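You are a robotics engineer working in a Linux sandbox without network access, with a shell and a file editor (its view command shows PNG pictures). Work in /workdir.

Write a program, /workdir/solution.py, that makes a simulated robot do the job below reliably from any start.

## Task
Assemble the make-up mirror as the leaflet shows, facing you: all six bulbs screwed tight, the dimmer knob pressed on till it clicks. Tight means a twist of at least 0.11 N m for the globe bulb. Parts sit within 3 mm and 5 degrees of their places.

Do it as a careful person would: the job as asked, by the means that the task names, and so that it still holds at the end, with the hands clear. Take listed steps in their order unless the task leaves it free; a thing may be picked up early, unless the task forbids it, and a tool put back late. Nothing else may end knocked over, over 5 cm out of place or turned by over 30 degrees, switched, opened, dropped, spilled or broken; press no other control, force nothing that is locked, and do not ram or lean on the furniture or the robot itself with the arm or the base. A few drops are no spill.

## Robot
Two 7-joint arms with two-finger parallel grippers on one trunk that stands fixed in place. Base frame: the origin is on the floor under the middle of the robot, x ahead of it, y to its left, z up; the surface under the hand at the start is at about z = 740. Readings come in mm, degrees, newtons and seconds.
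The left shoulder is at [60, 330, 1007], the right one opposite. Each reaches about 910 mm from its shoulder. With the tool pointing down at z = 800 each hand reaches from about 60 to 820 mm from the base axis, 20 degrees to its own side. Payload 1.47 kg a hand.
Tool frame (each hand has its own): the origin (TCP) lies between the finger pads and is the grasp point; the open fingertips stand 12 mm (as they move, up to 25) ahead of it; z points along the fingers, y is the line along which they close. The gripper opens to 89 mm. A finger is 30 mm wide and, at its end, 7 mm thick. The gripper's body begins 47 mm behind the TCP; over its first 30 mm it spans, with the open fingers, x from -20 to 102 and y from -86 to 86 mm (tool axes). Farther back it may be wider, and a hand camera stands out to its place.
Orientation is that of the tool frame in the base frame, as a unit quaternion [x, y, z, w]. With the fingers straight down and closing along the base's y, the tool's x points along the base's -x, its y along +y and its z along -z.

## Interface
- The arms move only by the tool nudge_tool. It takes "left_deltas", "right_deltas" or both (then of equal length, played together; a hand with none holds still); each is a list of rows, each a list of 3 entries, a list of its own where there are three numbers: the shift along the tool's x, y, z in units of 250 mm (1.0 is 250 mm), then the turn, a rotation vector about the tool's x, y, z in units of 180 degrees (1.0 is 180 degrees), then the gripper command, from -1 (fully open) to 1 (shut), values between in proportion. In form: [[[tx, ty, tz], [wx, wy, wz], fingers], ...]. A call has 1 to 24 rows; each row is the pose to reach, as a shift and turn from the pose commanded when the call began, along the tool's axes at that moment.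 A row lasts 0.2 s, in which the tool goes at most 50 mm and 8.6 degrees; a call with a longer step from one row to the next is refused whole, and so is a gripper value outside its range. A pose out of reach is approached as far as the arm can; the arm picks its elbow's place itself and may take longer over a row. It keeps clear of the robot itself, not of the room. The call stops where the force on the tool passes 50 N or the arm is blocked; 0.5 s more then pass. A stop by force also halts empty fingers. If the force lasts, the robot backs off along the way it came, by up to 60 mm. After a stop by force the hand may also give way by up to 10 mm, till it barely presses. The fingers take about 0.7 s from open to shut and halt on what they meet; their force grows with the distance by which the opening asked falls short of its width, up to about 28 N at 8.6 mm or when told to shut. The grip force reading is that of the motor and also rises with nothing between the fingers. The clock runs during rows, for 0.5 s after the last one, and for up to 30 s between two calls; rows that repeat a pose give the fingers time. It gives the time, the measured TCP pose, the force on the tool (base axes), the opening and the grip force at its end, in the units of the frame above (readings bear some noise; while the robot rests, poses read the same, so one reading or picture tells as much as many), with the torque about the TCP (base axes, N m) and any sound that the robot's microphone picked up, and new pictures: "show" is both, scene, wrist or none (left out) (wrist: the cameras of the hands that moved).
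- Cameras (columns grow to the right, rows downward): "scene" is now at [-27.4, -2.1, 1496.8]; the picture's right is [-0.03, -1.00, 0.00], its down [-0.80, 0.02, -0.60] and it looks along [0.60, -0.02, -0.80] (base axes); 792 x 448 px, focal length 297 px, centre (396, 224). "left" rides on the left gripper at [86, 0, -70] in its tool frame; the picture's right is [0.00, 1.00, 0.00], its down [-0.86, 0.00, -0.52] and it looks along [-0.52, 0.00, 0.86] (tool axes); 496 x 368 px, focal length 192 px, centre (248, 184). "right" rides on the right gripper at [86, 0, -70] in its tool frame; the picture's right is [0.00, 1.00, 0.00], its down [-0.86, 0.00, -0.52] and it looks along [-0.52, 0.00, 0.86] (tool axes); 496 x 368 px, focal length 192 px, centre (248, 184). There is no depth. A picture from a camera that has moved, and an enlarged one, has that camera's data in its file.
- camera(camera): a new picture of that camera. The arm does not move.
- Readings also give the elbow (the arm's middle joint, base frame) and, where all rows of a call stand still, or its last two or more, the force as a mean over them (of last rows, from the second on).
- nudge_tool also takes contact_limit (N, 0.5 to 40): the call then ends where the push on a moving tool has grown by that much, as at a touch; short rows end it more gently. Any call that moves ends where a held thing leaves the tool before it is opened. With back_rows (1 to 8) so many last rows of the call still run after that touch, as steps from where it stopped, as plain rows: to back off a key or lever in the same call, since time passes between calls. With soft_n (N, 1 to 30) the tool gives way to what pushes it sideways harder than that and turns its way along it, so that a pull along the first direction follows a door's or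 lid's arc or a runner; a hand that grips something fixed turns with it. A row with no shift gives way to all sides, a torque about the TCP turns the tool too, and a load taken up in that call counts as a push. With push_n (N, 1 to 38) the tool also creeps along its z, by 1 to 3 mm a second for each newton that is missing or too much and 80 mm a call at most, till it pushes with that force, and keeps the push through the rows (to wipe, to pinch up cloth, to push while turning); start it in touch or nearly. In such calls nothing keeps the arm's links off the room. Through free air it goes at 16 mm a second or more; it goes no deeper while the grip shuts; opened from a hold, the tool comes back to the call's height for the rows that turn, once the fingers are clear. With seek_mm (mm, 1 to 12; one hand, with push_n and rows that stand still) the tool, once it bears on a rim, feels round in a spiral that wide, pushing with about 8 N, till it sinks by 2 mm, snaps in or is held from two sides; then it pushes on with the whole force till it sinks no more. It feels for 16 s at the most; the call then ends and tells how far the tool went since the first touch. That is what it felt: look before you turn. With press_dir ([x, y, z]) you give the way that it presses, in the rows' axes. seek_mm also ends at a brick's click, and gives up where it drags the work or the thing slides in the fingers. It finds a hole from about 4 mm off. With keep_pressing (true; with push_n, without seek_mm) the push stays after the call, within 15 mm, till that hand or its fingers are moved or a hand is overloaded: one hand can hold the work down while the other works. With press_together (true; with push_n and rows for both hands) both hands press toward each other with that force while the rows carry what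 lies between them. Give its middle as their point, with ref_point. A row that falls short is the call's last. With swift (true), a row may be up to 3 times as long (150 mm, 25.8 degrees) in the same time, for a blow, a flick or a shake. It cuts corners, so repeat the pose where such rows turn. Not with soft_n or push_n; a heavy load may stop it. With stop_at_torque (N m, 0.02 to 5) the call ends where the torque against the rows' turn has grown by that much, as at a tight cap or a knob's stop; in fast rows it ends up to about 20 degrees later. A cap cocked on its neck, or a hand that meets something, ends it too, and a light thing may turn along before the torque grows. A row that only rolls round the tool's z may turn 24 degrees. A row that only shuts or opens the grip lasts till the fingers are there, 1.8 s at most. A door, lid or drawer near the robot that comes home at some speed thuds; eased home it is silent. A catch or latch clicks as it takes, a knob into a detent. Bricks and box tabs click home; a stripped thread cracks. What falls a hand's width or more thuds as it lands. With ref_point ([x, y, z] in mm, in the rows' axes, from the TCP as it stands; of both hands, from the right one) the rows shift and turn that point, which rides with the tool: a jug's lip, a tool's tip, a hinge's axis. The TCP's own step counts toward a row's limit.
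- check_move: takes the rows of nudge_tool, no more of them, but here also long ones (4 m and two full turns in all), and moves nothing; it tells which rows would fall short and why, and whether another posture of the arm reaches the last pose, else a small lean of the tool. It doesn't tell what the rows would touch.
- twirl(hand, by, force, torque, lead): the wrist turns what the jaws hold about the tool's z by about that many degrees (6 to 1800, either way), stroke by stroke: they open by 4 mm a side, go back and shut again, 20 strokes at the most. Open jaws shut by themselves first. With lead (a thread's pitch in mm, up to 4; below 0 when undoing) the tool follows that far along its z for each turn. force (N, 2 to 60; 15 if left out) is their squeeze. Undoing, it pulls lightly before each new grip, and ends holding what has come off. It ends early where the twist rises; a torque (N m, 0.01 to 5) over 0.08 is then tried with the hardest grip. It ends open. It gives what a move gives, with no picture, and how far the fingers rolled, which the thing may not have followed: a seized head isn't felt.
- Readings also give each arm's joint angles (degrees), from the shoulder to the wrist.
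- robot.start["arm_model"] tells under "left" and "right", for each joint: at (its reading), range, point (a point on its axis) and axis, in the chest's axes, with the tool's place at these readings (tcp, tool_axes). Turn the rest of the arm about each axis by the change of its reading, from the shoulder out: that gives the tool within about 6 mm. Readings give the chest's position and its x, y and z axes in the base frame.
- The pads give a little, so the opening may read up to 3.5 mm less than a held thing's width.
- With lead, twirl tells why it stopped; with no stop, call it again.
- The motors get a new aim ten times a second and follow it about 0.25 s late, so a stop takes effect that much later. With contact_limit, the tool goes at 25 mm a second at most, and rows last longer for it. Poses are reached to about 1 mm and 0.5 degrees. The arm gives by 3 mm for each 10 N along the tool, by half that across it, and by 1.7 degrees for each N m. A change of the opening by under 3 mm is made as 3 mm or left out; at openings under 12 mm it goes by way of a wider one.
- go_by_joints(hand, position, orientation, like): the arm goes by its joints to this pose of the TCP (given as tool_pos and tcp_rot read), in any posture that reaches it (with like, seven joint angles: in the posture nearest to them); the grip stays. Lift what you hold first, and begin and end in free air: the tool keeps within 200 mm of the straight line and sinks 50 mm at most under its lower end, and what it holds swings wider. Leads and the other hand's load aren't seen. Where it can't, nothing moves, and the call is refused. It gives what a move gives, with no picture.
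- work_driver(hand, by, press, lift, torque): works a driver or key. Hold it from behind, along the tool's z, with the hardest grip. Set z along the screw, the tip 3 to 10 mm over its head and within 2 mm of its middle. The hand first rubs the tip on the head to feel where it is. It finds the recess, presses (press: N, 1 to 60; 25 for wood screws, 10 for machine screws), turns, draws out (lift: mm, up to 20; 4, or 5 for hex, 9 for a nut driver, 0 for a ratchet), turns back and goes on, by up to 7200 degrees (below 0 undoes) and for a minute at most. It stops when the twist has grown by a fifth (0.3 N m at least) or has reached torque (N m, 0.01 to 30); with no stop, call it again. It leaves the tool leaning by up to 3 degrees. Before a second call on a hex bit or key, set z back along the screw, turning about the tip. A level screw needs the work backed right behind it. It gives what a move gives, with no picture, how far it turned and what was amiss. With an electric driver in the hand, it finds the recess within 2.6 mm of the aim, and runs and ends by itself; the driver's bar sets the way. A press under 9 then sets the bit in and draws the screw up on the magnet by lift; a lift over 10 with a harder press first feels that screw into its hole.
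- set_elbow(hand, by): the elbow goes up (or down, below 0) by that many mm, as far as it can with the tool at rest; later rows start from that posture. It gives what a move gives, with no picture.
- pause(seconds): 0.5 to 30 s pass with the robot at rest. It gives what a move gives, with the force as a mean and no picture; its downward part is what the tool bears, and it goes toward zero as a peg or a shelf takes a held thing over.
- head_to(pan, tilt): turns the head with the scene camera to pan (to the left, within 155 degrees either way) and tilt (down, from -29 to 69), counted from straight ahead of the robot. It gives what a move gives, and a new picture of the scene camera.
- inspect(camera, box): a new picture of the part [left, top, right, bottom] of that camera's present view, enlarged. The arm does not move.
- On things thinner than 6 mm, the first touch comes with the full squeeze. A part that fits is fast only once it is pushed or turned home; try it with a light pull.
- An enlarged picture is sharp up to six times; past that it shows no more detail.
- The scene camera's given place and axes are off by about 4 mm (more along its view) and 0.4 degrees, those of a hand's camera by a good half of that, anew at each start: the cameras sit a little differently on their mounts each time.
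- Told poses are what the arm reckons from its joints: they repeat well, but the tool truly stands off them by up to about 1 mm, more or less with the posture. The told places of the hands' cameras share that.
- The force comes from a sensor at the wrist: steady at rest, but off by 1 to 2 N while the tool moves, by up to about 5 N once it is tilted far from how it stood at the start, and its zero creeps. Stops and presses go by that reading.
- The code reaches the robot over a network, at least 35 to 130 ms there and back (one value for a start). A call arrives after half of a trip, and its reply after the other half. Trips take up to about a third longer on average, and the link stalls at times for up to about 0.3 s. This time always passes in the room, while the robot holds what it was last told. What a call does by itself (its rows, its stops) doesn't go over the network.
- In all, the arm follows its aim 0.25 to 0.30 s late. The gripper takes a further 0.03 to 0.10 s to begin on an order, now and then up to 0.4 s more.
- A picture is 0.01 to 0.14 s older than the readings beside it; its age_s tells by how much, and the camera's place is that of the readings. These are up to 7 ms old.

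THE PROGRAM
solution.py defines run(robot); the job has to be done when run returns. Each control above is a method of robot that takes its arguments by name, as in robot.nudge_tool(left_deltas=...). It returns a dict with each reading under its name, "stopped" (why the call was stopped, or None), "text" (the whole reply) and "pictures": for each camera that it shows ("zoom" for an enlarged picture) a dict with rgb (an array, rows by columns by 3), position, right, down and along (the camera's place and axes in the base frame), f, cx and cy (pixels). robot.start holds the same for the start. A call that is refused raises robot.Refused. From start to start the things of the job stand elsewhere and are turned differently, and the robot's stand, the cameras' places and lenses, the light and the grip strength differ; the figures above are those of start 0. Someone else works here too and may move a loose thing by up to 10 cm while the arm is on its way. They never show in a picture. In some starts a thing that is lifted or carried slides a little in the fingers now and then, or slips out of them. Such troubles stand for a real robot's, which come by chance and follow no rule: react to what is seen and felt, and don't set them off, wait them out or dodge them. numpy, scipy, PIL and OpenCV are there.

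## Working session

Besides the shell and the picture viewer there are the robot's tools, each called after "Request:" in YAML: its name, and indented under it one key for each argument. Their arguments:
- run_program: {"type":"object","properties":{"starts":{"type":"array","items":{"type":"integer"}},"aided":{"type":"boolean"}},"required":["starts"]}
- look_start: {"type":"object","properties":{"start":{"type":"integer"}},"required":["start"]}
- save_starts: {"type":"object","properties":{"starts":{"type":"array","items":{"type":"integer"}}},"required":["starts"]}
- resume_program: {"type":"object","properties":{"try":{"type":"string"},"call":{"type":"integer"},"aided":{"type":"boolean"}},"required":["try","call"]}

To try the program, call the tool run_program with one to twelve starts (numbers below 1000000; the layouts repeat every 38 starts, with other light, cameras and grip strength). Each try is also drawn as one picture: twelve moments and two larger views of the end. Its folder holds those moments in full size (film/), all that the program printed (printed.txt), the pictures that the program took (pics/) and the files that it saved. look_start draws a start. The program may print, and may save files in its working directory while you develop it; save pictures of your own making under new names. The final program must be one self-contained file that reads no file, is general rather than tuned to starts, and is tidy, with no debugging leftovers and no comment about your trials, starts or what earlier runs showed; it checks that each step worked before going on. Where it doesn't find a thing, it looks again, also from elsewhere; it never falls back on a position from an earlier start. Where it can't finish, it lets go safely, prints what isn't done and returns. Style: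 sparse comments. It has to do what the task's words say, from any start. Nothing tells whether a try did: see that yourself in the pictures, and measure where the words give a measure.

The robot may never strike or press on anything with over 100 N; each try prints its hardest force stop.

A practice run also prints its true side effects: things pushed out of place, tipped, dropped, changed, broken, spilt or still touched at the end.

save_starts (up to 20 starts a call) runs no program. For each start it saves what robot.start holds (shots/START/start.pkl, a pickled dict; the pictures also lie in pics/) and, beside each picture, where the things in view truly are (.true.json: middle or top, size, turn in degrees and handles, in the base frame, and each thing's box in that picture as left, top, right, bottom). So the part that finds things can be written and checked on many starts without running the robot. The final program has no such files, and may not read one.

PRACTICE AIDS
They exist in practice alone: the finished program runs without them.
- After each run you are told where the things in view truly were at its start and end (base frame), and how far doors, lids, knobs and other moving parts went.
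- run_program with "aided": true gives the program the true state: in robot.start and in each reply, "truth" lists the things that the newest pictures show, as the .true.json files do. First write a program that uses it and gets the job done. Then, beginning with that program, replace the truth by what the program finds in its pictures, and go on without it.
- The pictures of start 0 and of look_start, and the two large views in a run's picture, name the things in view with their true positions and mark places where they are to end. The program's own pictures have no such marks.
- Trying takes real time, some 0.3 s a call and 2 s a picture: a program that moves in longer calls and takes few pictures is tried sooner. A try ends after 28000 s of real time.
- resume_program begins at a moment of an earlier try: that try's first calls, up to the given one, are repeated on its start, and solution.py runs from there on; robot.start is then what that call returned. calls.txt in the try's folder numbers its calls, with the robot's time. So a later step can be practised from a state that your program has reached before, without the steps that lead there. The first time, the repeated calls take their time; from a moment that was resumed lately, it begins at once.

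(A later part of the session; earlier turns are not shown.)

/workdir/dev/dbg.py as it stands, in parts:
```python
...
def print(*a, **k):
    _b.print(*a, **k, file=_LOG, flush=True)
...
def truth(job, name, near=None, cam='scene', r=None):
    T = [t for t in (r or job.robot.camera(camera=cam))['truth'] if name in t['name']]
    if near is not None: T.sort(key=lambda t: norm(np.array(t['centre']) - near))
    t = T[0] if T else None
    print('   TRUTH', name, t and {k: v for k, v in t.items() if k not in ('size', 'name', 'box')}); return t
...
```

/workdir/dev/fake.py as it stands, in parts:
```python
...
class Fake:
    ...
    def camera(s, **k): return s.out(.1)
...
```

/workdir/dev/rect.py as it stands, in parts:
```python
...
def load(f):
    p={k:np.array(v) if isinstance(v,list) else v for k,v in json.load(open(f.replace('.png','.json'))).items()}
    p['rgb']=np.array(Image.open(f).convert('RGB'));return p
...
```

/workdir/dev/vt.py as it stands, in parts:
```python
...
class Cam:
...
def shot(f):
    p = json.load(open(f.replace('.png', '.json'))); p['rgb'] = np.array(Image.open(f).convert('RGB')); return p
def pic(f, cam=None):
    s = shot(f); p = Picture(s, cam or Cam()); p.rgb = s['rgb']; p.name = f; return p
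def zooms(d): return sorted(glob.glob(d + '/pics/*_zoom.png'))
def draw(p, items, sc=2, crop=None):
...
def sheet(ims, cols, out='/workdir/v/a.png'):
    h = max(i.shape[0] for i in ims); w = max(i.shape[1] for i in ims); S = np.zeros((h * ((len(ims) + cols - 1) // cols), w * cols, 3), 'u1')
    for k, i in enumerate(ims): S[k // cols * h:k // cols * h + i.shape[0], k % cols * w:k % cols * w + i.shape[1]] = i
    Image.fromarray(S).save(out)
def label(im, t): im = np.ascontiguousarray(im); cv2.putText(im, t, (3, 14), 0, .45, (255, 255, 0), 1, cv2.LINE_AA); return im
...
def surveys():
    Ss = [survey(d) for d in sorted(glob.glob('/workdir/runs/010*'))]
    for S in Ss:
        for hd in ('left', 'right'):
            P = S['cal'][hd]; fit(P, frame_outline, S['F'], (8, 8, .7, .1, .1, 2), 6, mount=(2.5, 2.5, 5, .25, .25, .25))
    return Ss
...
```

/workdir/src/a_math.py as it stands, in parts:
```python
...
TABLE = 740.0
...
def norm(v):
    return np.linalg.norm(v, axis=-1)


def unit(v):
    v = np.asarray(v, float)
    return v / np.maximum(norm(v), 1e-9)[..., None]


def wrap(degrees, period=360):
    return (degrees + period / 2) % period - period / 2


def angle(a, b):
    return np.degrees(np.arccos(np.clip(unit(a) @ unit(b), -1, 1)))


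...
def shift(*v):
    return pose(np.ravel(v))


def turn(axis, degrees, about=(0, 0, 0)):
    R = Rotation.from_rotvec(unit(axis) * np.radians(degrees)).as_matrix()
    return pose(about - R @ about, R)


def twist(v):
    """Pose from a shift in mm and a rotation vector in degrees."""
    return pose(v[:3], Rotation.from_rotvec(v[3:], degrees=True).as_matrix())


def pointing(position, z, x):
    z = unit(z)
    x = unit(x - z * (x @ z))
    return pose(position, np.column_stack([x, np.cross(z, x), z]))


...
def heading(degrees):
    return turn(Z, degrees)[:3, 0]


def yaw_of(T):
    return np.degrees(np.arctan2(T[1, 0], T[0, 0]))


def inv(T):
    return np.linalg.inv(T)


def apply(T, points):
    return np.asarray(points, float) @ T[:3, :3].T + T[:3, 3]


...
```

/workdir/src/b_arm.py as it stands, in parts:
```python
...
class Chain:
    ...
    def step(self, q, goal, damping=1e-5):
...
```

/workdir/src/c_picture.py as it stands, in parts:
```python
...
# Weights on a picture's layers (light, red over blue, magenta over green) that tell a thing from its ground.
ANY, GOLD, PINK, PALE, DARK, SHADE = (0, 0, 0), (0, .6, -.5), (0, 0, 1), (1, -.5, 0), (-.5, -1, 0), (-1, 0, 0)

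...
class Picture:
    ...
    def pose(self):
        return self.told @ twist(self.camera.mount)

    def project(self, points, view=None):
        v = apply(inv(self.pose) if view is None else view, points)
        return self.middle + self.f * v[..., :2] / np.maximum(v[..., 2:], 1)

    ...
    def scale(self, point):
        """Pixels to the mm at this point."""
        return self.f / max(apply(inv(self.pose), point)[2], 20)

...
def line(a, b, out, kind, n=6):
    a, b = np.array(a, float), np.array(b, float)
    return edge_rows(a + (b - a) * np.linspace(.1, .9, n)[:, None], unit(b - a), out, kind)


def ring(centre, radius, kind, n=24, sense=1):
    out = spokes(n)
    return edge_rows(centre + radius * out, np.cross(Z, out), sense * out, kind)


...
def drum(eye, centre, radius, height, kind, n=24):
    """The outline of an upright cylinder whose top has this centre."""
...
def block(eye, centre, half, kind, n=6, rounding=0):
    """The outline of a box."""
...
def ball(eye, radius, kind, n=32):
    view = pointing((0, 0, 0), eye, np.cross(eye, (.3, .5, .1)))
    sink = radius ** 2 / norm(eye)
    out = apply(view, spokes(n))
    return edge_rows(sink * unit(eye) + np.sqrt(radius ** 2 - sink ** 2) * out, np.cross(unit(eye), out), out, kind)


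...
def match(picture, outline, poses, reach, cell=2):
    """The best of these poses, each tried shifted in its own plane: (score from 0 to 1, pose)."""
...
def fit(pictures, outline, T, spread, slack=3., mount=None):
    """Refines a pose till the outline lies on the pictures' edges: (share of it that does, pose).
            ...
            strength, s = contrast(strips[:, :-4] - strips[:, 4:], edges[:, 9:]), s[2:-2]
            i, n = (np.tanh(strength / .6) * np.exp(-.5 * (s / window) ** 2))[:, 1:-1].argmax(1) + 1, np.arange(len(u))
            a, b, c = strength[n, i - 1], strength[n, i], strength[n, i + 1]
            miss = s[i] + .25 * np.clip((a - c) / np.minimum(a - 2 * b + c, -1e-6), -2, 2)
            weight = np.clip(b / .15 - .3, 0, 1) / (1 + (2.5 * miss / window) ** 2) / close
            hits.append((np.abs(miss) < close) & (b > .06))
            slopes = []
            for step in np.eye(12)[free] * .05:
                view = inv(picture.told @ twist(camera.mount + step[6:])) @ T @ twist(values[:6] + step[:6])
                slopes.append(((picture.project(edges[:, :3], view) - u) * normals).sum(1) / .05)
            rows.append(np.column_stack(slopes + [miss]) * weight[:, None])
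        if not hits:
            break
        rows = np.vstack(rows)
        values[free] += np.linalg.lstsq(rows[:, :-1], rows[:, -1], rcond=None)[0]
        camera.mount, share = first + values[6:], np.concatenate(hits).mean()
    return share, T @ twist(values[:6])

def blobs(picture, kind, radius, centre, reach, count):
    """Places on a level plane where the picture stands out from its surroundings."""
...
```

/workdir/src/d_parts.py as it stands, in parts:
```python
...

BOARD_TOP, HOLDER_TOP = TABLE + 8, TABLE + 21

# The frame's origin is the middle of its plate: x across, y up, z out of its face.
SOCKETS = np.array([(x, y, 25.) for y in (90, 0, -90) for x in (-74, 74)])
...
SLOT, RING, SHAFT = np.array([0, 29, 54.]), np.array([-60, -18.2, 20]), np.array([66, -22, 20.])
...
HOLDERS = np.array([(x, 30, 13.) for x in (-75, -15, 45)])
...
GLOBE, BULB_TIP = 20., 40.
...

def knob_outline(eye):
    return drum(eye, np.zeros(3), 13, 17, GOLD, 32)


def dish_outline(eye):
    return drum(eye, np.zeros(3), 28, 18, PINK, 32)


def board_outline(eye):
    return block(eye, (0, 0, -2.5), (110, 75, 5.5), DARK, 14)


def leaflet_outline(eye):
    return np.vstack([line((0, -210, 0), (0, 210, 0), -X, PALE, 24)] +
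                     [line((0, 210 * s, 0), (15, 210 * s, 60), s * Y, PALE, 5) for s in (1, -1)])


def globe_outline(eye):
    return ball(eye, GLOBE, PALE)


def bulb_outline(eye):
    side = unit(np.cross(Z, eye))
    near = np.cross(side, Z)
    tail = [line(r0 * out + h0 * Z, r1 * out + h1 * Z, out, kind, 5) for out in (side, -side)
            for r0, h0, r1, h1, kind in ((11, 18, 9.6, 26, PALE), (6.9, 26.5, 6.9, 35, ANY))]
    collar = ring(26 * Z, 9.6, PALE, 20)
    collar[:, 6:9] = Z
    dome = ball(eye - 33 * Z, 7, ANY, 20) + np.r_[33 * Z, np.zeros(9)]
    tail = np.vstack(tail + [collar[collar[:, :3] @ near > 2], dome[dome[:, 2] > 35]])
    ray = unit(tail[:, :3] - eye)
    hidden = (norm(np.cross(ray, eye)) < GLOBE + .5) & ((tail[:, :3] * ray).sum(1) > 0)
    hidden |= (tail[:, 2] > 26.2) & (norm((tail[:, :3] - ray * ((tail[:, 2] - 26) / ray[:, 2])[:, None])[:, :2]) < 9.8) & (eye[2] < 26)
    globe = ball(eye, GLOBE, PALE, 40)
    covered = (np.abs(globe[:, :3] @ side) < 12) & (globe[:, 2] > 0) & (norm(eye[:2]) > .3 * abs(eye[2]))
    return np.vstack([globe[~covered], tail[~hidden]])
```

View /workdir/v/a.png

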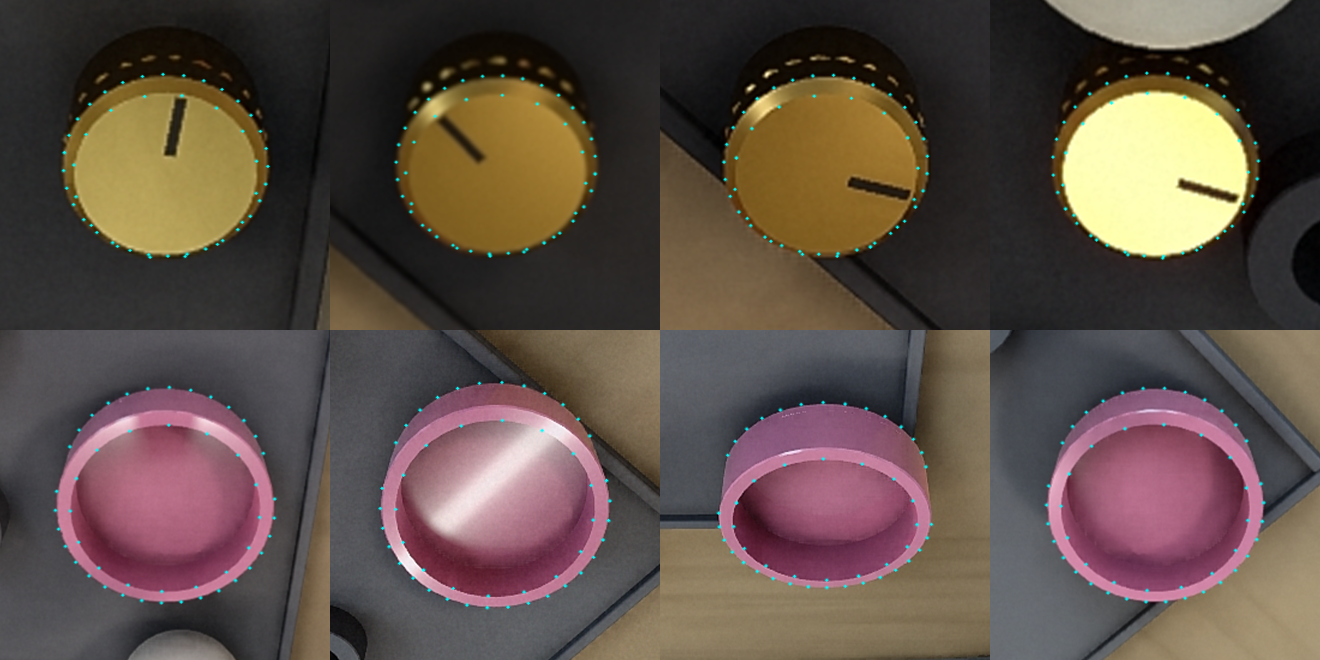

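```bash
cd /workdir; python3 - <<'E'
s=open('src/d_parts.py').read()
a=s.index("def knob_outline"); b=s.index("def globe_outline")
s=s[:a]+'''def knob_outline(eye):
    rim = ring(-2.2 * Z, 13, np.add(GOLD, (.6, 0, 0)), 32)
    return np.vstack([rim] + [ring(np.zeros(3), 11.6, ANY, 16)] * int(norm(eye) < 400))


def dish_outline(eye):
    return np.vstack([drum(eye, np.zeros(3), 28, 16, PINK, 32), ring(np.zeros(3), 24.2, ANY, 16)])


def tongue_outline(eye):
    return np.vstack([line((23 * s, -182, 9), (23 * s, -122, 9), s * X, PALE, 8) for s in (1, -1)]
                     + [line((-23, -182, 9), (23, -182, 9), -Y, PALE, 6)])


def holder_outline(eye):
    return np.vstack([ring(np.zeros(3), 7.7, SHADE, 20), ring(np.zeros(3), 13.7, ANY, 20)])


def board_outline(eye):
    return block(eye, (0, 0, -2.5), (110, 75, 5.5), DARK, 14)


def table_outline(eye):
    """The front edge and the near parts of the sides, from the middle of the front edge."""
    return np.vstack([line((0, -600, 0), (0, 600, 0), -X, WOOD, 30)] +
                     [line((0, TABLE_HALF * s, 0), (500, TABLE_HALF * s, 0), s * Y, WOOD, 20) for s in (1, -1)])


def leaflet_outline(eye):
    return np.vstack([line((0, -210, 0), (0, 210, 0), -X, PALE, 24)] +
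                     [line((0, 210 * s, 0), (22, 210 * s, 60), s * Y, PALE, 5) for s in (1, -1)])


'''+s[b:]
s=s.replace("BOARD_TOP, HOLDER_TOP = TABLE + 8, TABLE + 21","BOARD_TOP, HOLDER_TOP = TABLE + 8, TABLE + 21\nTABLE_HALF, TABLE_DEPTH = 615, 820")
open('src/d_parts.py','w').write(s)
s=open('src/c_picture.py').read()
s=s.replace("ANY, GOLD, PINK, PALE, DARK, SHADE = (0, 0, 0), (0, .6, -.5), (0, 0, 1), (1, -.5, 0), (-.5, -1, 0), (-1, 0, 0)","ANY, GOLD, PINK, WOOD = (0, 0, 0), (0, .6, -.5), (0, 0, 1), (.3, 1, 0)\nPALE, DARK, SHADE = (1, -.5, 0), (-.5, -1, 0), (-1, 0, 0)")
s=s.replace("""                view = inv(picture.told @ twist(camera.mount + step[6:])) @ T @ twist(values[:6] + step[:6])
""","""                lens = picture.told @ twist(picture.camera.mount + step[6:] * (picture.camera is camera))
                view = inv(lens) @ T @ twist(values[:6] + step[:6])
""")
open('src/c_picture.py','w').write(s)
E
cat > src/e_find.py <<'E'


# ---------------------------------------------------------------- finding things

def best(found):
    return max(found, key=lambda f: f[0], default=(0, None))


def spun(point, yaws, anchor=(0, 0, 0)):
    return [shift(point) @ turn(Z, yaw) @ shift(np.negative(anchor)) for yaw in yaws]


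def within(T, half, points):
    return (np.abs(apply(inv(T), points)[..., :2]) < half).all(-1)


def level(point, z):
    return np.array([point[0], point[1], z])


def settle(picture, outline, T, yaw=2):
    """Refines the pose of something that stands level at a known height."""
    return fit([picture], outline, T, (5, 5, .3, .05, .05, yaw), 4)


def find_table(picture):
    return best(match(picture, table_outline, [shift(x, y, TABLE)], 30, 6)
                for x in range(120, 481, 60) for y in range(-240, 241, 60))


def find_frame(picture, centre, reach):
    spots = blobs(picture, GOLD, 9, level(centre, FRAME_REST + 19), reach + 120, 20)
    layout, guesses = SOCKETS * [1, 1, 0], []
    for a in spots:
        for b in spots[np.abs(norm(spots - a) - 90) < 8]:
            yaw = np.degrees(np.arctan2(*(a - b)[1::-1])) - 90
            for socket in layout[:4]:
                T = spun(level(a, FRAME_REST), [yaw], socket)[0]
                misses = norm(apply(T, layout)[:, None, :2] - spots[:, :2]).min(1)
                guesses.append((np.exp(-(misses / 10) ** 2).sum(), T))
    score, T = best(match(picture, frame_outline, [T @ turn(Z, a) for a in (-2, 0, 2)], 8)
                    for _, T in sorted(guesses, key=lambda g: -g[0])[:6])
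    if T is None:
        return score, T
    T = settle(picture, frame_outline, T)[1]
    return score, best((match(picture, tongue_outline, [F], 2)[0], F) for F in (T, T @ turn(Z, 180)))[1]


def find_foot(picture, centre, reach, free):
    spots = [p for p in blobs(picture, GOLD, 20, level(centre, TABLE + 42), reach + 30, 12) if free(p)][:4]
    score, T = best(match(picture, foot_outline, spun(p, range(0, 360, 10), SLOT - 12 * Z), 16, 4) for p in spots)
    if T is None:
        return score, T
    score, T = match(picture, foot_outline, [T @ turn(Z, a) for a in range(-8, 9, 2)], 8)
    return score, settle(picture, foot_outline, T)[1]


def find_boards(picture, centre, reach, free):
    found = []
    for p in [p for p in blobs(picture, DARK, 60, level(centre, BOARD_TOP), reach, 12) if free(p)][:5]:
        score, T = match(picture, board_outline, spun(p, range(-90, 90, 6)), 60, 6)
        score, T = match(picture, board_outline, [T @ turn(Z, a) for a in range(-4, 5, 2)], 8)
        if score > .4:
            found.append((score, settle(picture, board_outline, T)[1]))
    return distinct(found, 140)[:2]


def holders_on(picture, board):
    """The three holders' mouths, whichever way round the board lies."""
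    def score(places):
        return sum(match(picture, holder_outline, [shift(p)], 2, 1)[0] for p in places)
    return max((apply(board, HOLDERS * [a, b, 1]) for a in (1, -1) for b in (1, -1)), key=score)


def find_leaflet(picture, centre, reach):
    return best(match(picture, leaflet_outline, spun(level(centre, TABLE) + (x, y, 0), range(-24, 25, 4)), 48, 8)
                for x in range(-reach, reach + 1, 100) for y in range(-2 * reach, 2 * reach + 1, 100))


def find_round(picture, outline, kind, radius, top, centre, reach, free):
    spots = [p for p in blobs(picture, kind, radius, level(centre, top - 3), reach, 16) if free(p)][:6]
    cell = min(2, 3 / picture.scale(centre))
    return best(match(picture, outline, [shift(level(p, top))], .7 * radius, cell) for p in spots)


def find_globes(picture, centre, reach, free):
    spots = [p for p in blobs(picture, PALE, GLOBE, level(centre, TABLE + 27), reach, 60) if free(p)]
    eye = picture.pose[:3, 3]
    found = [match(picture, globe_outline, [shift(p + unit(eye - p) * d) for d in (0, -8, 10, 22)], 14) for p in spots]
    return distinct([f for f in found if f[0] > .4], 30)


def distinct(found, apart):
    kept = []
    for score, T in sorted(found, key=lambda f: -f[0]):
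        if all(norm(T[:3, 3] - K[:3, 3]) > apart for _, K in kept):
            kept.append((score, T))
    return kept
E
sed -i 's/^BOARD_TOP, HOLDER_TOP = TABLE + 8, TABLE + 21/BOARD_TOP, HOLDER_TOP, FRAME_REST = TABLE + 8, TABLE + 21, TABLE + 41/' src/d_parts.py
cat >> dev/vt.py <<'E'
def mosaic(files, f=900):
    shots = [shot(x) for x in files]; W, H = 1650, 760; middle = np.array([825., 330]); canvas = np.full((H, W, 3), 110, np.uint8)
    for sh in sorted(shots, key=lambda s: s['f']):
        s = f / sh['f']; place = np.c_[s * np.eye(2), middle - .5 - s * (np.array([sh['cx'], sh['cy']]) - .5)]
        cv2.warpAffine(sh['rgb'], place, (W, H), canvas, borderMode=cv2.BORDER_TRANSPARENT)
    p = Picture({**shots[0], 'rgb': canvas, 'f': f, 'cx': middle[0], 'cy': middle[1]}, Cam()); p.rgb = canvas; return p
def overviews():
    for d in sorted(glob.glob('/workdir/runs/010*')) + [x for x in sorted(glob.glob('/workdir/runs/009*')) if int(x.split('start')[1]) not in (1, 6, 11, 14)]:
        yield d, mosaic(zooms(d)[:4]), json.load(open(d + '/truth.json'))
E
cat > dev/t4.py <<'E'
exec(open('/workdir/dev/vt.py').read())
ims=[]
for d,p,TR in overviews():
    t0=time.time(); C=np.array([550,0,760.]); tt=[]
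    def tm(): tt.append(time.time()-t0-sum(tt))
    def err(T,key):
        c=[t for t in TR if key in t['name']]
        if T is None or not c: return 'none'
        t=min(c,key=lambda t:norm(np.array(t['centre'][:2])-T[:2,3])); return '%.0f'%norm(np.array(t['centre'][:2])-T[:2,3])+('/%.0f'%wrap(yaw_of(T)-t['yaw']) if key in('foot','mirror frame') else '')
    st,Tb=find_table(p);tm()
    sf,F=find_frame(p,C,500);tm()
    offF=lambda q: not within(F@shift(0,-31,0),(100,155),q)
    sl,Lf=find_leaflet(p,np.array([F[0,3]+350,F[1,3]+200,740]),100);tm()
    offL=lambda q: not within(Lf@shift(300,0,0),(300,260),q)
    so,O=find_foot(p,C,600,lambda q:offF(q) and offL(q));tm()
    free=lambda q: offF(q) and offL(q) and not within(O,(100,57),q) and abs(q[1]-Tb[1,3])<600 and q[0]>Tb[0,3]
    B=find_boards(p,C,650,free);tm()
    sk,K=find_round(p,knob_outline,np.add(GOLD,(.4,0,0)),13,BOARD_TOP+18,C,650,free)
    sd,D=find_round(p,dish_outline,PINK,28,BOARD_TOP+26,C,650,free);tm()
    G=find_globes(p,C,650,free);tm()
    print(d[-7:],'tab %.2f'%st,Tb[:2,3].round(),'fr %.2f'%sf,err(F@shift(0,-31,0),'mirror frame'),'leaf %.2f'%sl,'foot %.2f'%so,err(O,'foot'),'brd',['%.2f %s'%(s,err(T,'board')) for s,T in B],'knob %.2f'%sk,err(K,'knob'),'dish %.2f'%sd,err(D,'dish'),'\n     ',['%.2f %s'%(s,err(T,'globe')) for s,T in G],np.array(tt).round(1))
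    items=[(table_outline,Tb),(frame_outline,F),(tongue_outline,F),(leaflet_outline,Lf),(foot_outline,O),(knob_outline,K),(dish_outline,D)]+[(board_outline,T) for s,T in B]+[(globe_outline,T) for s,T in G]+[(holder_outline,shift(h)) for s,T in B for h in holders_on(p,T)]
    ims.append(label(draw(p,[i for i in items if i[1] is not None],1),d))
pickle.dump(ims,open('/tmp/ims.pkl','wb'))
sheet([i[60:720,100:1550] for i in ims[:2]],1)
E
time python3 dev/t4.py
```

```text
_start1 tab 0.36 [ 275. -147.] fr 0.88 4/0 leaf 0.93 foot 0.90 5/-0 brd ['0.74 6', '0.73 552'] knob 0.99 6 dish 0.85 5 
      ['0.96 15', '0.87 8', '0.87 7', '0.87 16', '0.86 17', '0.82 15', '0.54 91', '0.45 224'] [0.2 0.4 0.5 1.  0.7 0.2 0.3]
start11 tab 0.35 [ 373. -158.] fr 0.79 7/0 leaf 0.95 foot 0.77 10/-1 brd ['0.67 none', '0.59 none'] knob 0.99 9 dish 0.88 10 
      ['0.97 21', '0.95 13', '0.89 13', '0.88 20', '0.83 14', '0.54 75', '0.53 15', '0.44 294', '0.44 116'] [0.1 0.2 0.3 0.9 0.6 0.2 0.3]
start14 tab 0.34 [275. -77.] fr 0.78 3/1 leaf 0.91 foot 0.81 5/1 brd ['0.76 542', '0.72 3'] knob 0.94 3 dish 0.88 9 
      ['0.93 11', '0.87 10', '0.86 15', '0.86 21', '0.85 20', '0.53 29', '0.52 108', '0.45 291'] [0.1 0.2 0.3 0.9 0.7 0.2 0.3]
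_start6 tab 0.45 [192.  91.] fr 0.79 4/-1 leaf 0.85 foot 0.78 3/-0 brd ['0.63 3', '0.60 1'] knob 1.00 3 dish 0.91 6 
      ['0.97 20', '0.92 22', '0.89 14', '0.84 14', '0.83 14', '0.82 6', '0.56 90', '0.40 98'] [0.1 0.2 0.3 0.9 0.8 0.2 0.3]
start13 tab 0.52 [328. -41.] fr 0.79 4/-0 leaf 0.88 foot 0.88 5/-1 brd ['0.76 3', '0.71 8'] knob 0.93 6 dish 0.84 2 
      ['0.92 18', '0.89 23', '0.87 15', '0.87 30', '0.86 14', '0.80 12', '0.51 75', '0.41 140'] [0.1 0.2 0.4 0.9 0.7 0.2 0.3]
start16 tab 0.48 [ 294. -113.] fr 0.86 8/1 leaf 0.76 foot 0.88 8/-0 brd ['0.72 9', '0.72 7'] knob 0.98 9 dish 0.86 5 
      ['0.90 17', '0.88 7', '0.87 9', '0.86 12', '0.85 10', '0.82 14', '0.49 109'] [0.1 0.2 0.3 0.7 0.8 0.2 0.3]
start18 tab 0.35 [326.  43.] fr 0.81 7/-0 leaf 0.86 foot 0.85 8/-1 brd ['0.90 9', '0.71 7'] knob 0.66 15 dish 0.85 9 
      ['0.94 32', '0.89 17', '0.88 8', '0.86 11', '0.85 20', '0.82 19', '0.50 92', '0.43 267', '0.43 161'] [0.1 0.2 0.3 0.7 0.7 0.2 0.3]
_start2 tab 0.37 [115.  42.] fr 0.86 4/-0 leaf 0.86 foot 0.82 7/-1 brd ['0.71 5', '0.61 10'] knob 1.00 6 dish 0.81 8 
      ['0.97 4', '0.85 12', '0.85 20', '0.85 19', '0.76 11', '0.61 4', '0.49 60', '0.45 160', '0.44 143', '0.43 178'] [0.1 0.2 0.3 0.7 0.8 0.2 0.4]
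_start3 tab 0.40 [ 271. -135.] fr 0.88 7/-0 leaf 0.84 foot 0.83 10/-0 brd ['0.71 10', '0.64 13'] knob 0.98 10 dish 0.87 8 
      ['0.95 4', '0.94 4', '0.91 19', '0.91 18', '0.89 19', '0.48 79', '0.44 257', '0.40 273'] [0.1 0.3 0.3 0.9 0.7 0.2 0.3]
_start4 tab 0.39 [420.  42.] fr 0.74 2/0 leaf 0.88 foot 0.85 4/0 brd ['0.68 2', '0.62 8'] knob 0.89 4 dish 0.86 4 
      ['0.94 7', '0.92 15', '0.86 17', '0.82 19', '0.80 16', '0.50 108', '0.43 149', '0.43 196'] [0.2 0.2 0.3 0.9 1.  0.2 0.5]
real	0m32.149s
user	0m31.087s
sys	0m1.216s
```

View /workdir/v/a.png

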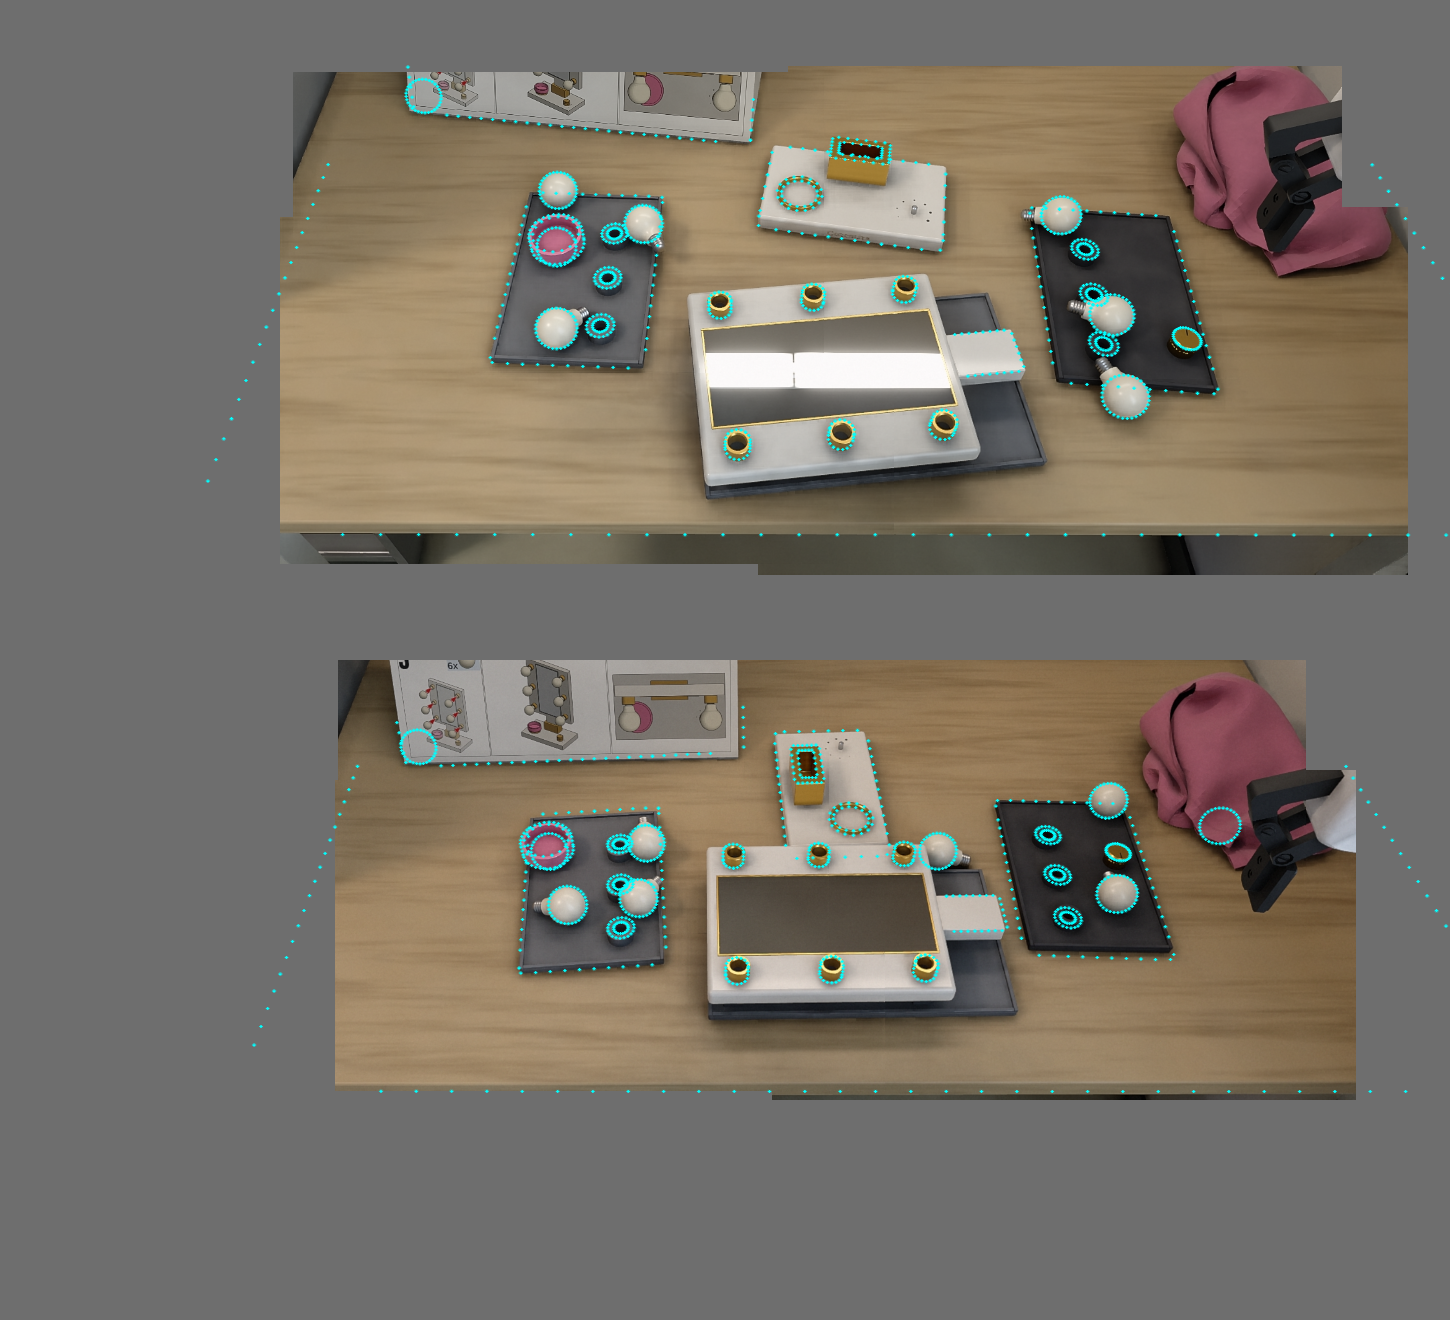

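```bash
cd /workdir; cat >> src/e_find.py <<'E'


def bulb_at(centre, axis):
    return pointing(centre, axis, np.cross(axis, (.1, .2, 1)))


def fit_globe(picture, centre):
    """Refines a globe's place: (share of its outline that fits, centre)."""
    view = pointing(centre, centre - picture.pose[:3, 3], X + .3 * Y)
    share, T = fit([picture], globe_outline, view, (4, 4, 15, 0, 0, 0), 3.5)
    return share, T[:3, 3]


def bulb_axis(views, guess=None):
    """The way from globe to base that suits these (picture, globe centre) best: (score, axis)."""
    def score(axis):
        return np.mean([match(p, tail_outline, [bulb_at(c, axis)], 0, 1.5)[0] for p, c in views])

    def around(axis, step, n):
        T = bulb_at(np.zeros(3), axis)
        return [(T @ twist((0, 0, 0, a * step, b * step, 0)))[:3, 2] for a in range(-n, n + 1) for b in range(-n, n + 1)]

    axes = around(guess, 8, 2) if guess is not None else [
        heading(a) * np.sin(t) - Z * np.cos(t) for t in np.radians([0, 18, 36, 54, 70, 85, 100, 115, 130, 150])
        for a in np.linspace(0, 360, int(1 + 40 * np.sin(t)), endpoint=False)]
    leads = sorted(axes, key=score)[-3:]
    return best((score(a), a) for lead in leads for a in around(lead, 3, 2))
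E
python3 - <<'E'
s=open('/workdir/src/d_parts.py').read()
a=s.index("def bulb_outline")
s=s[:a]+'''def tail_outline(eye):
    """What shows of a bulb's neck and base."""
    side = unit(np.cross(Z, eye))
    near = np.cross(side, Z)
    rows = [line(r0 * out + h0 * Z, r1 * out + h1 * Z, out, kind, 5) for out in (side, -side)
            for r0, h0, r1, h1, kind in ((10.8, 18, 9.6, 26, PALE), (6.9, 26.5, 6.9, 35, ANY))]
    collar = ring(26 * Z, 9.6, PALE, 20)
    collar[:, 6:9] = Z
    dome = ball(eye - 33 * Z, 7, ANY, 20) + np.r_[33 * Z, np.zeros(9)]
    rows = np.vstack(rows + [collar[collar[:, :3] @ near > 2], dome[dome[:, 2] > 35]])
    ray = unit(rows[:, :3] - eye)
    hidden = (norm(np.cross(ray, eye)) < GLOBE + .5) & ((rows[:, :3] * ray).sum(1) > 0)
    crossing = rows[:, :3] - ray * ((rows[:, 2] - 26) / ray[:, 2])[:, None]
    hidden |= (rows[:, 2] > 26.2) & (norm(crossing[:, :2]) < 9.8) & (eye[2] < 26)
    return rows[~hidden]


def bulb_outline(eye):
    globe = ball(eye, GLOBE, PALE, 40)
    covered = (np.abs(globe[:, :3] @ unit(np.cross(Z, eye))) < 12) & (globe[:, 2] > 0) & (norm(eye[:2]) > .3 * abs(eye[2]))
    return np.vstack([globe[~covered], tail_outline(eye)])
'''
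open('/workdir/src/d_parts.py','w').write(s)
E
cat > dev/t5.py <<'E'
exec(open('/workdir/dev/vt.py').read())
Ss=surveys(); ims=[]; C=[]
for S in Ss:
    for t,p in S['close']:
        if 'globe' not in t['name']: continue
        t0=time.time(); c=np.array(t['centre'])
        G=find_globes(p,c,25,lambda q:True)
        if not G: print('none');continue
        sh,g=fit_globe(p,G[0][1][:3,3]); sc,ax=bulb_axis([(p,g)]); s2,B=fit([p],bulb_outline,bulb_at(g,ax),(1,1,1,5,5,0),2)
        print('%.2f %.2f %.2f %.2f'%(G[0][0],sh,sc,s2),apply(B,(0,0,10))-c,'tilt %.0f %.0f true %d'%(angle(ax,-Z),angle(B[:3,2],-Z),t['tilt']),'view %.0f'%angle(p.eye(B),Z),'%.1fs'%(time.time()-t0))
        ims.append(draw(p,[(bulb_outline,B)],.9,crop=220)); C.append((p,B,t))
pickle.dump([(p.name,p.camera.mount,B,t) for p,B,t in C],open('/tmp/bulbs.pkl','wb'))
sheet(ims,6)
E
time python3 dev/t5.py
```

```text
0.85 0.84 0.91 0.78 [-1.12  0.06  1.47] tilt 74 71 true 70 view 106 1.0s
0.84 0.81 0.80 0.85 [ 2.57 -0.07 -3.36] tilt 70 72 true 93 view 105 0.8s
0.95 1.00 0.71 0.89 [-7.07 -4.29 -5.25] tilt 16 17 true 68 view 146 0.6s
0.86 0.81 0.90 0.83 [-1.07 -1.31 -2.57] tilt 76 77 true 92 view 98 0.6s
0.85 0.78 0.90 0.78 [ 0.12 -1.6   1.56] tilt 88 85 true 88 view 90 0.6s
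0.85 0.84 0.90 0.73 [  1.35 -12.35  -2.36] tilt 34 33 true 70 view 146 0.5s
0.84 0.81 0.93 0.88 [-7.1   1.29 -4.5 ] tilt 35 31 true 74 view 149 0.5s
0.82 0.81 0.86 0.86 [-0.53  0.12 -1.1 ] tilt 74 71 true 85 view 104 0.5s
0.83 0.81 0.79 0.77 [ 0.91 -0.63  1.48] tilt 73 71 true 69 view 104 0.6s
0.84 0.84 0.96 0.71 [-8.11  2.56 -2.84] tilt 33 34 true 71 view 145 0.6s
0.89 0.84 0.94 0.79 [-1.25  0.32  2.61] tilt 69 70 true 69 view 106 0.6s
0.85 0.84 0.87 0.78 [-3.68  7.69 -3.3 ] tilt 33 33 true 69 view 147 0.8s
0.63 0.75 0.75 0.69 [-14.42  -4.36  -3.19] tilt 36 35 true 69 view 145 0.9s
0.85 0.81 0.91 0.76 [-0.74 -1.72  1.39] tilt 76 72 true 69 view 106 0.6s
0.81 0.84 0.80 0.77 [-0.12  1.1   1.1 ] tilt 71 71 true 70 view 104 0.6s
0.83 0.81 0.89 0.82 [ 0.65  2.04 -1.69] tilt 67 69 true 87 view 109 0.6s
0.87 0.81 0.82 0.74 [ 13.32   5.15 -14.85] tilt 36 33 true 123 view 149 0.6s
0.86 0.81 0.97 0.76 [10.68  9.91 -6.07] tilt 36 35 true 88 view 147 0.5s
0.84 0.81 0.97 0.69 [ 11.93 -12.34  -8.21] tilt 36 34 true 90 view 148 0.7s
0.86 0.84 0.92 0.82 [ 0.84 -1.96  1.32] tilt 73 71 true 69 view 106 0.6s
0.86 0.81 0.95 0.79 [-0.57  0.64  1.39] tilt 73 71 true 69 view 105 0.7s
0.85 0.81 0.89 0.81 [-1.2   0.69  2.08] tilt 73 70 true 69 view 106 0.7s
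0.87 0.81 0.95 0.79 [-1.46  0.48  2.4 ] tilt 73 70 true 69 view 106 0.6s
0.88 0.81 0.96 0.79 [-0.74 -2.64  2.14] tilt 76 70 true 69 view 108 0.8s
real	0m20.645s
user	0m19.732s
sys	0m0.849s
```

View /workdir/v/a.png

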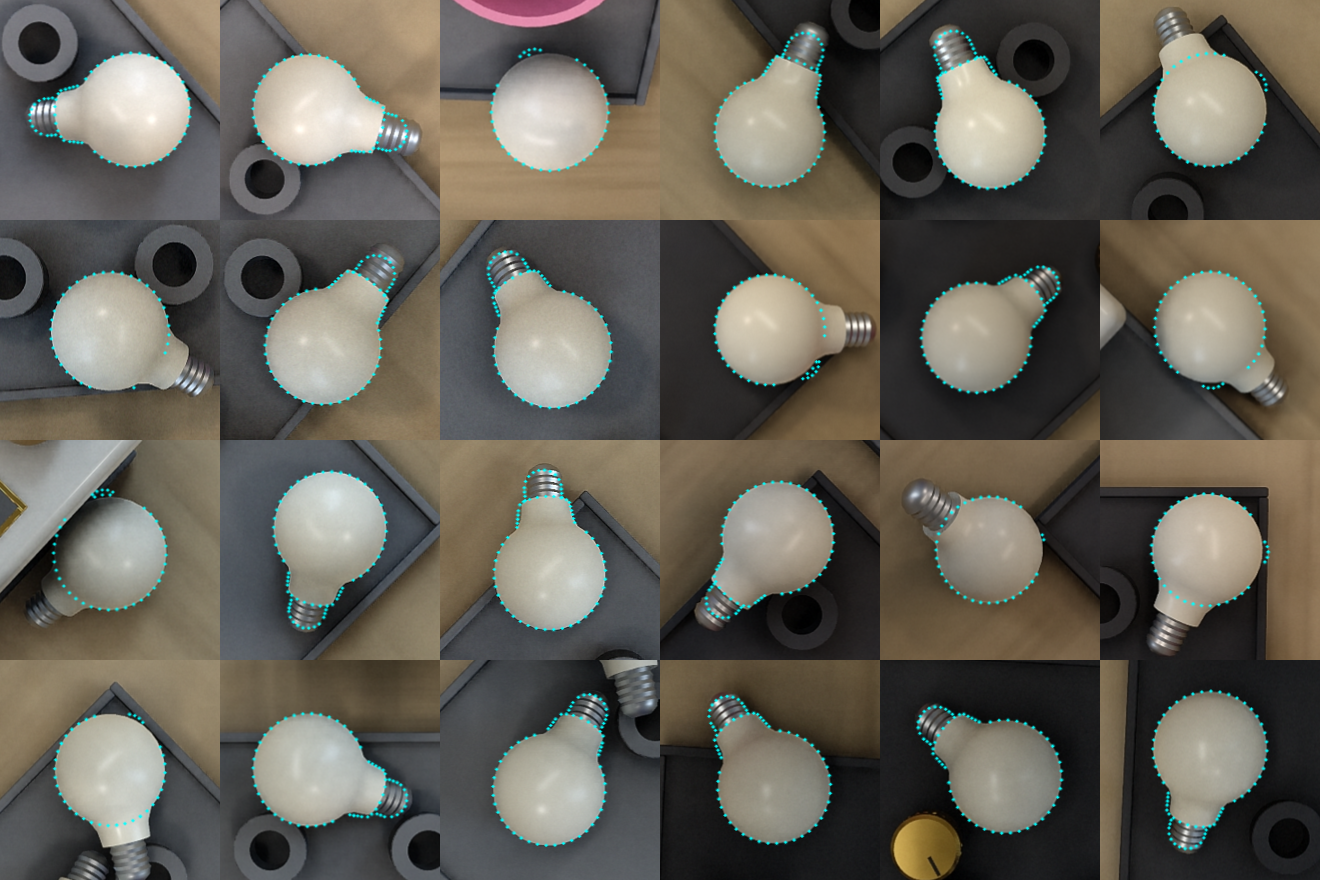

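```bash
cd /workdir; cat > dev/t6.py <<'E'
exec(open('/workdir/dev/vt.py').read())
C=pickle.load(open('/tmp/bulbs.pkl','rb')); ims=[]
for i,az in ((4,None),(1,None),(3,None)):
    name,m,B,t=C[i]; cam=Cam(); cam.mount=m; p=pic(name,cam)
    g=B[:3,3]; h=unit(B[:3,2]*[1,1,0]); tl=np.radians(t['tilt']); ax=h*np.sin(tl)-Z*np.cos(tl)
    eye=p.pose[:3,3]-g; side=unit(np.cross(ax,eye)); print(angle(eye,ax),g,t['centre'])
    k=10; hh,rr=np.meshgrid(np.arange(-24,48,1/k),np.arange(-22,22,1/k)); u=p.project(g+hh[...,None]*ax+rr[...,None]*side).astype('f4')
    im=cv2.remap(p.rgb,u,None,cv2.INTER_CUBIC); im=np.clip(im*1.3,0,255).astype('u1')
    for x in range(-20,46,5): cv2.line(im,((x+24)*k,0),((x+24)*k,440),(0,255,255) if x%10==0 else (0,120,120),1) if x>=10 or x in(-20,0) else 0
    for y in (-20,-10,-7,0,7,10,20): cv2.line(im,(0,(y+22)*k),(720,(y+22)*k),(255,0,255),1)
    ims.append(im)
sheet(ims,2)
E
python3 dev/t6.py
```

```text
86.85907909903295 [ 488.54 -376.9   769.44] [492.0, -366.0, 767.0]
83.79231084899754 [606.89  90.51 768.79] [596.0, 86.0, 769.0]
82.94760796200526 [ 402.88 -370.91  760.71] [413.0, -366.0, 761.0]
```

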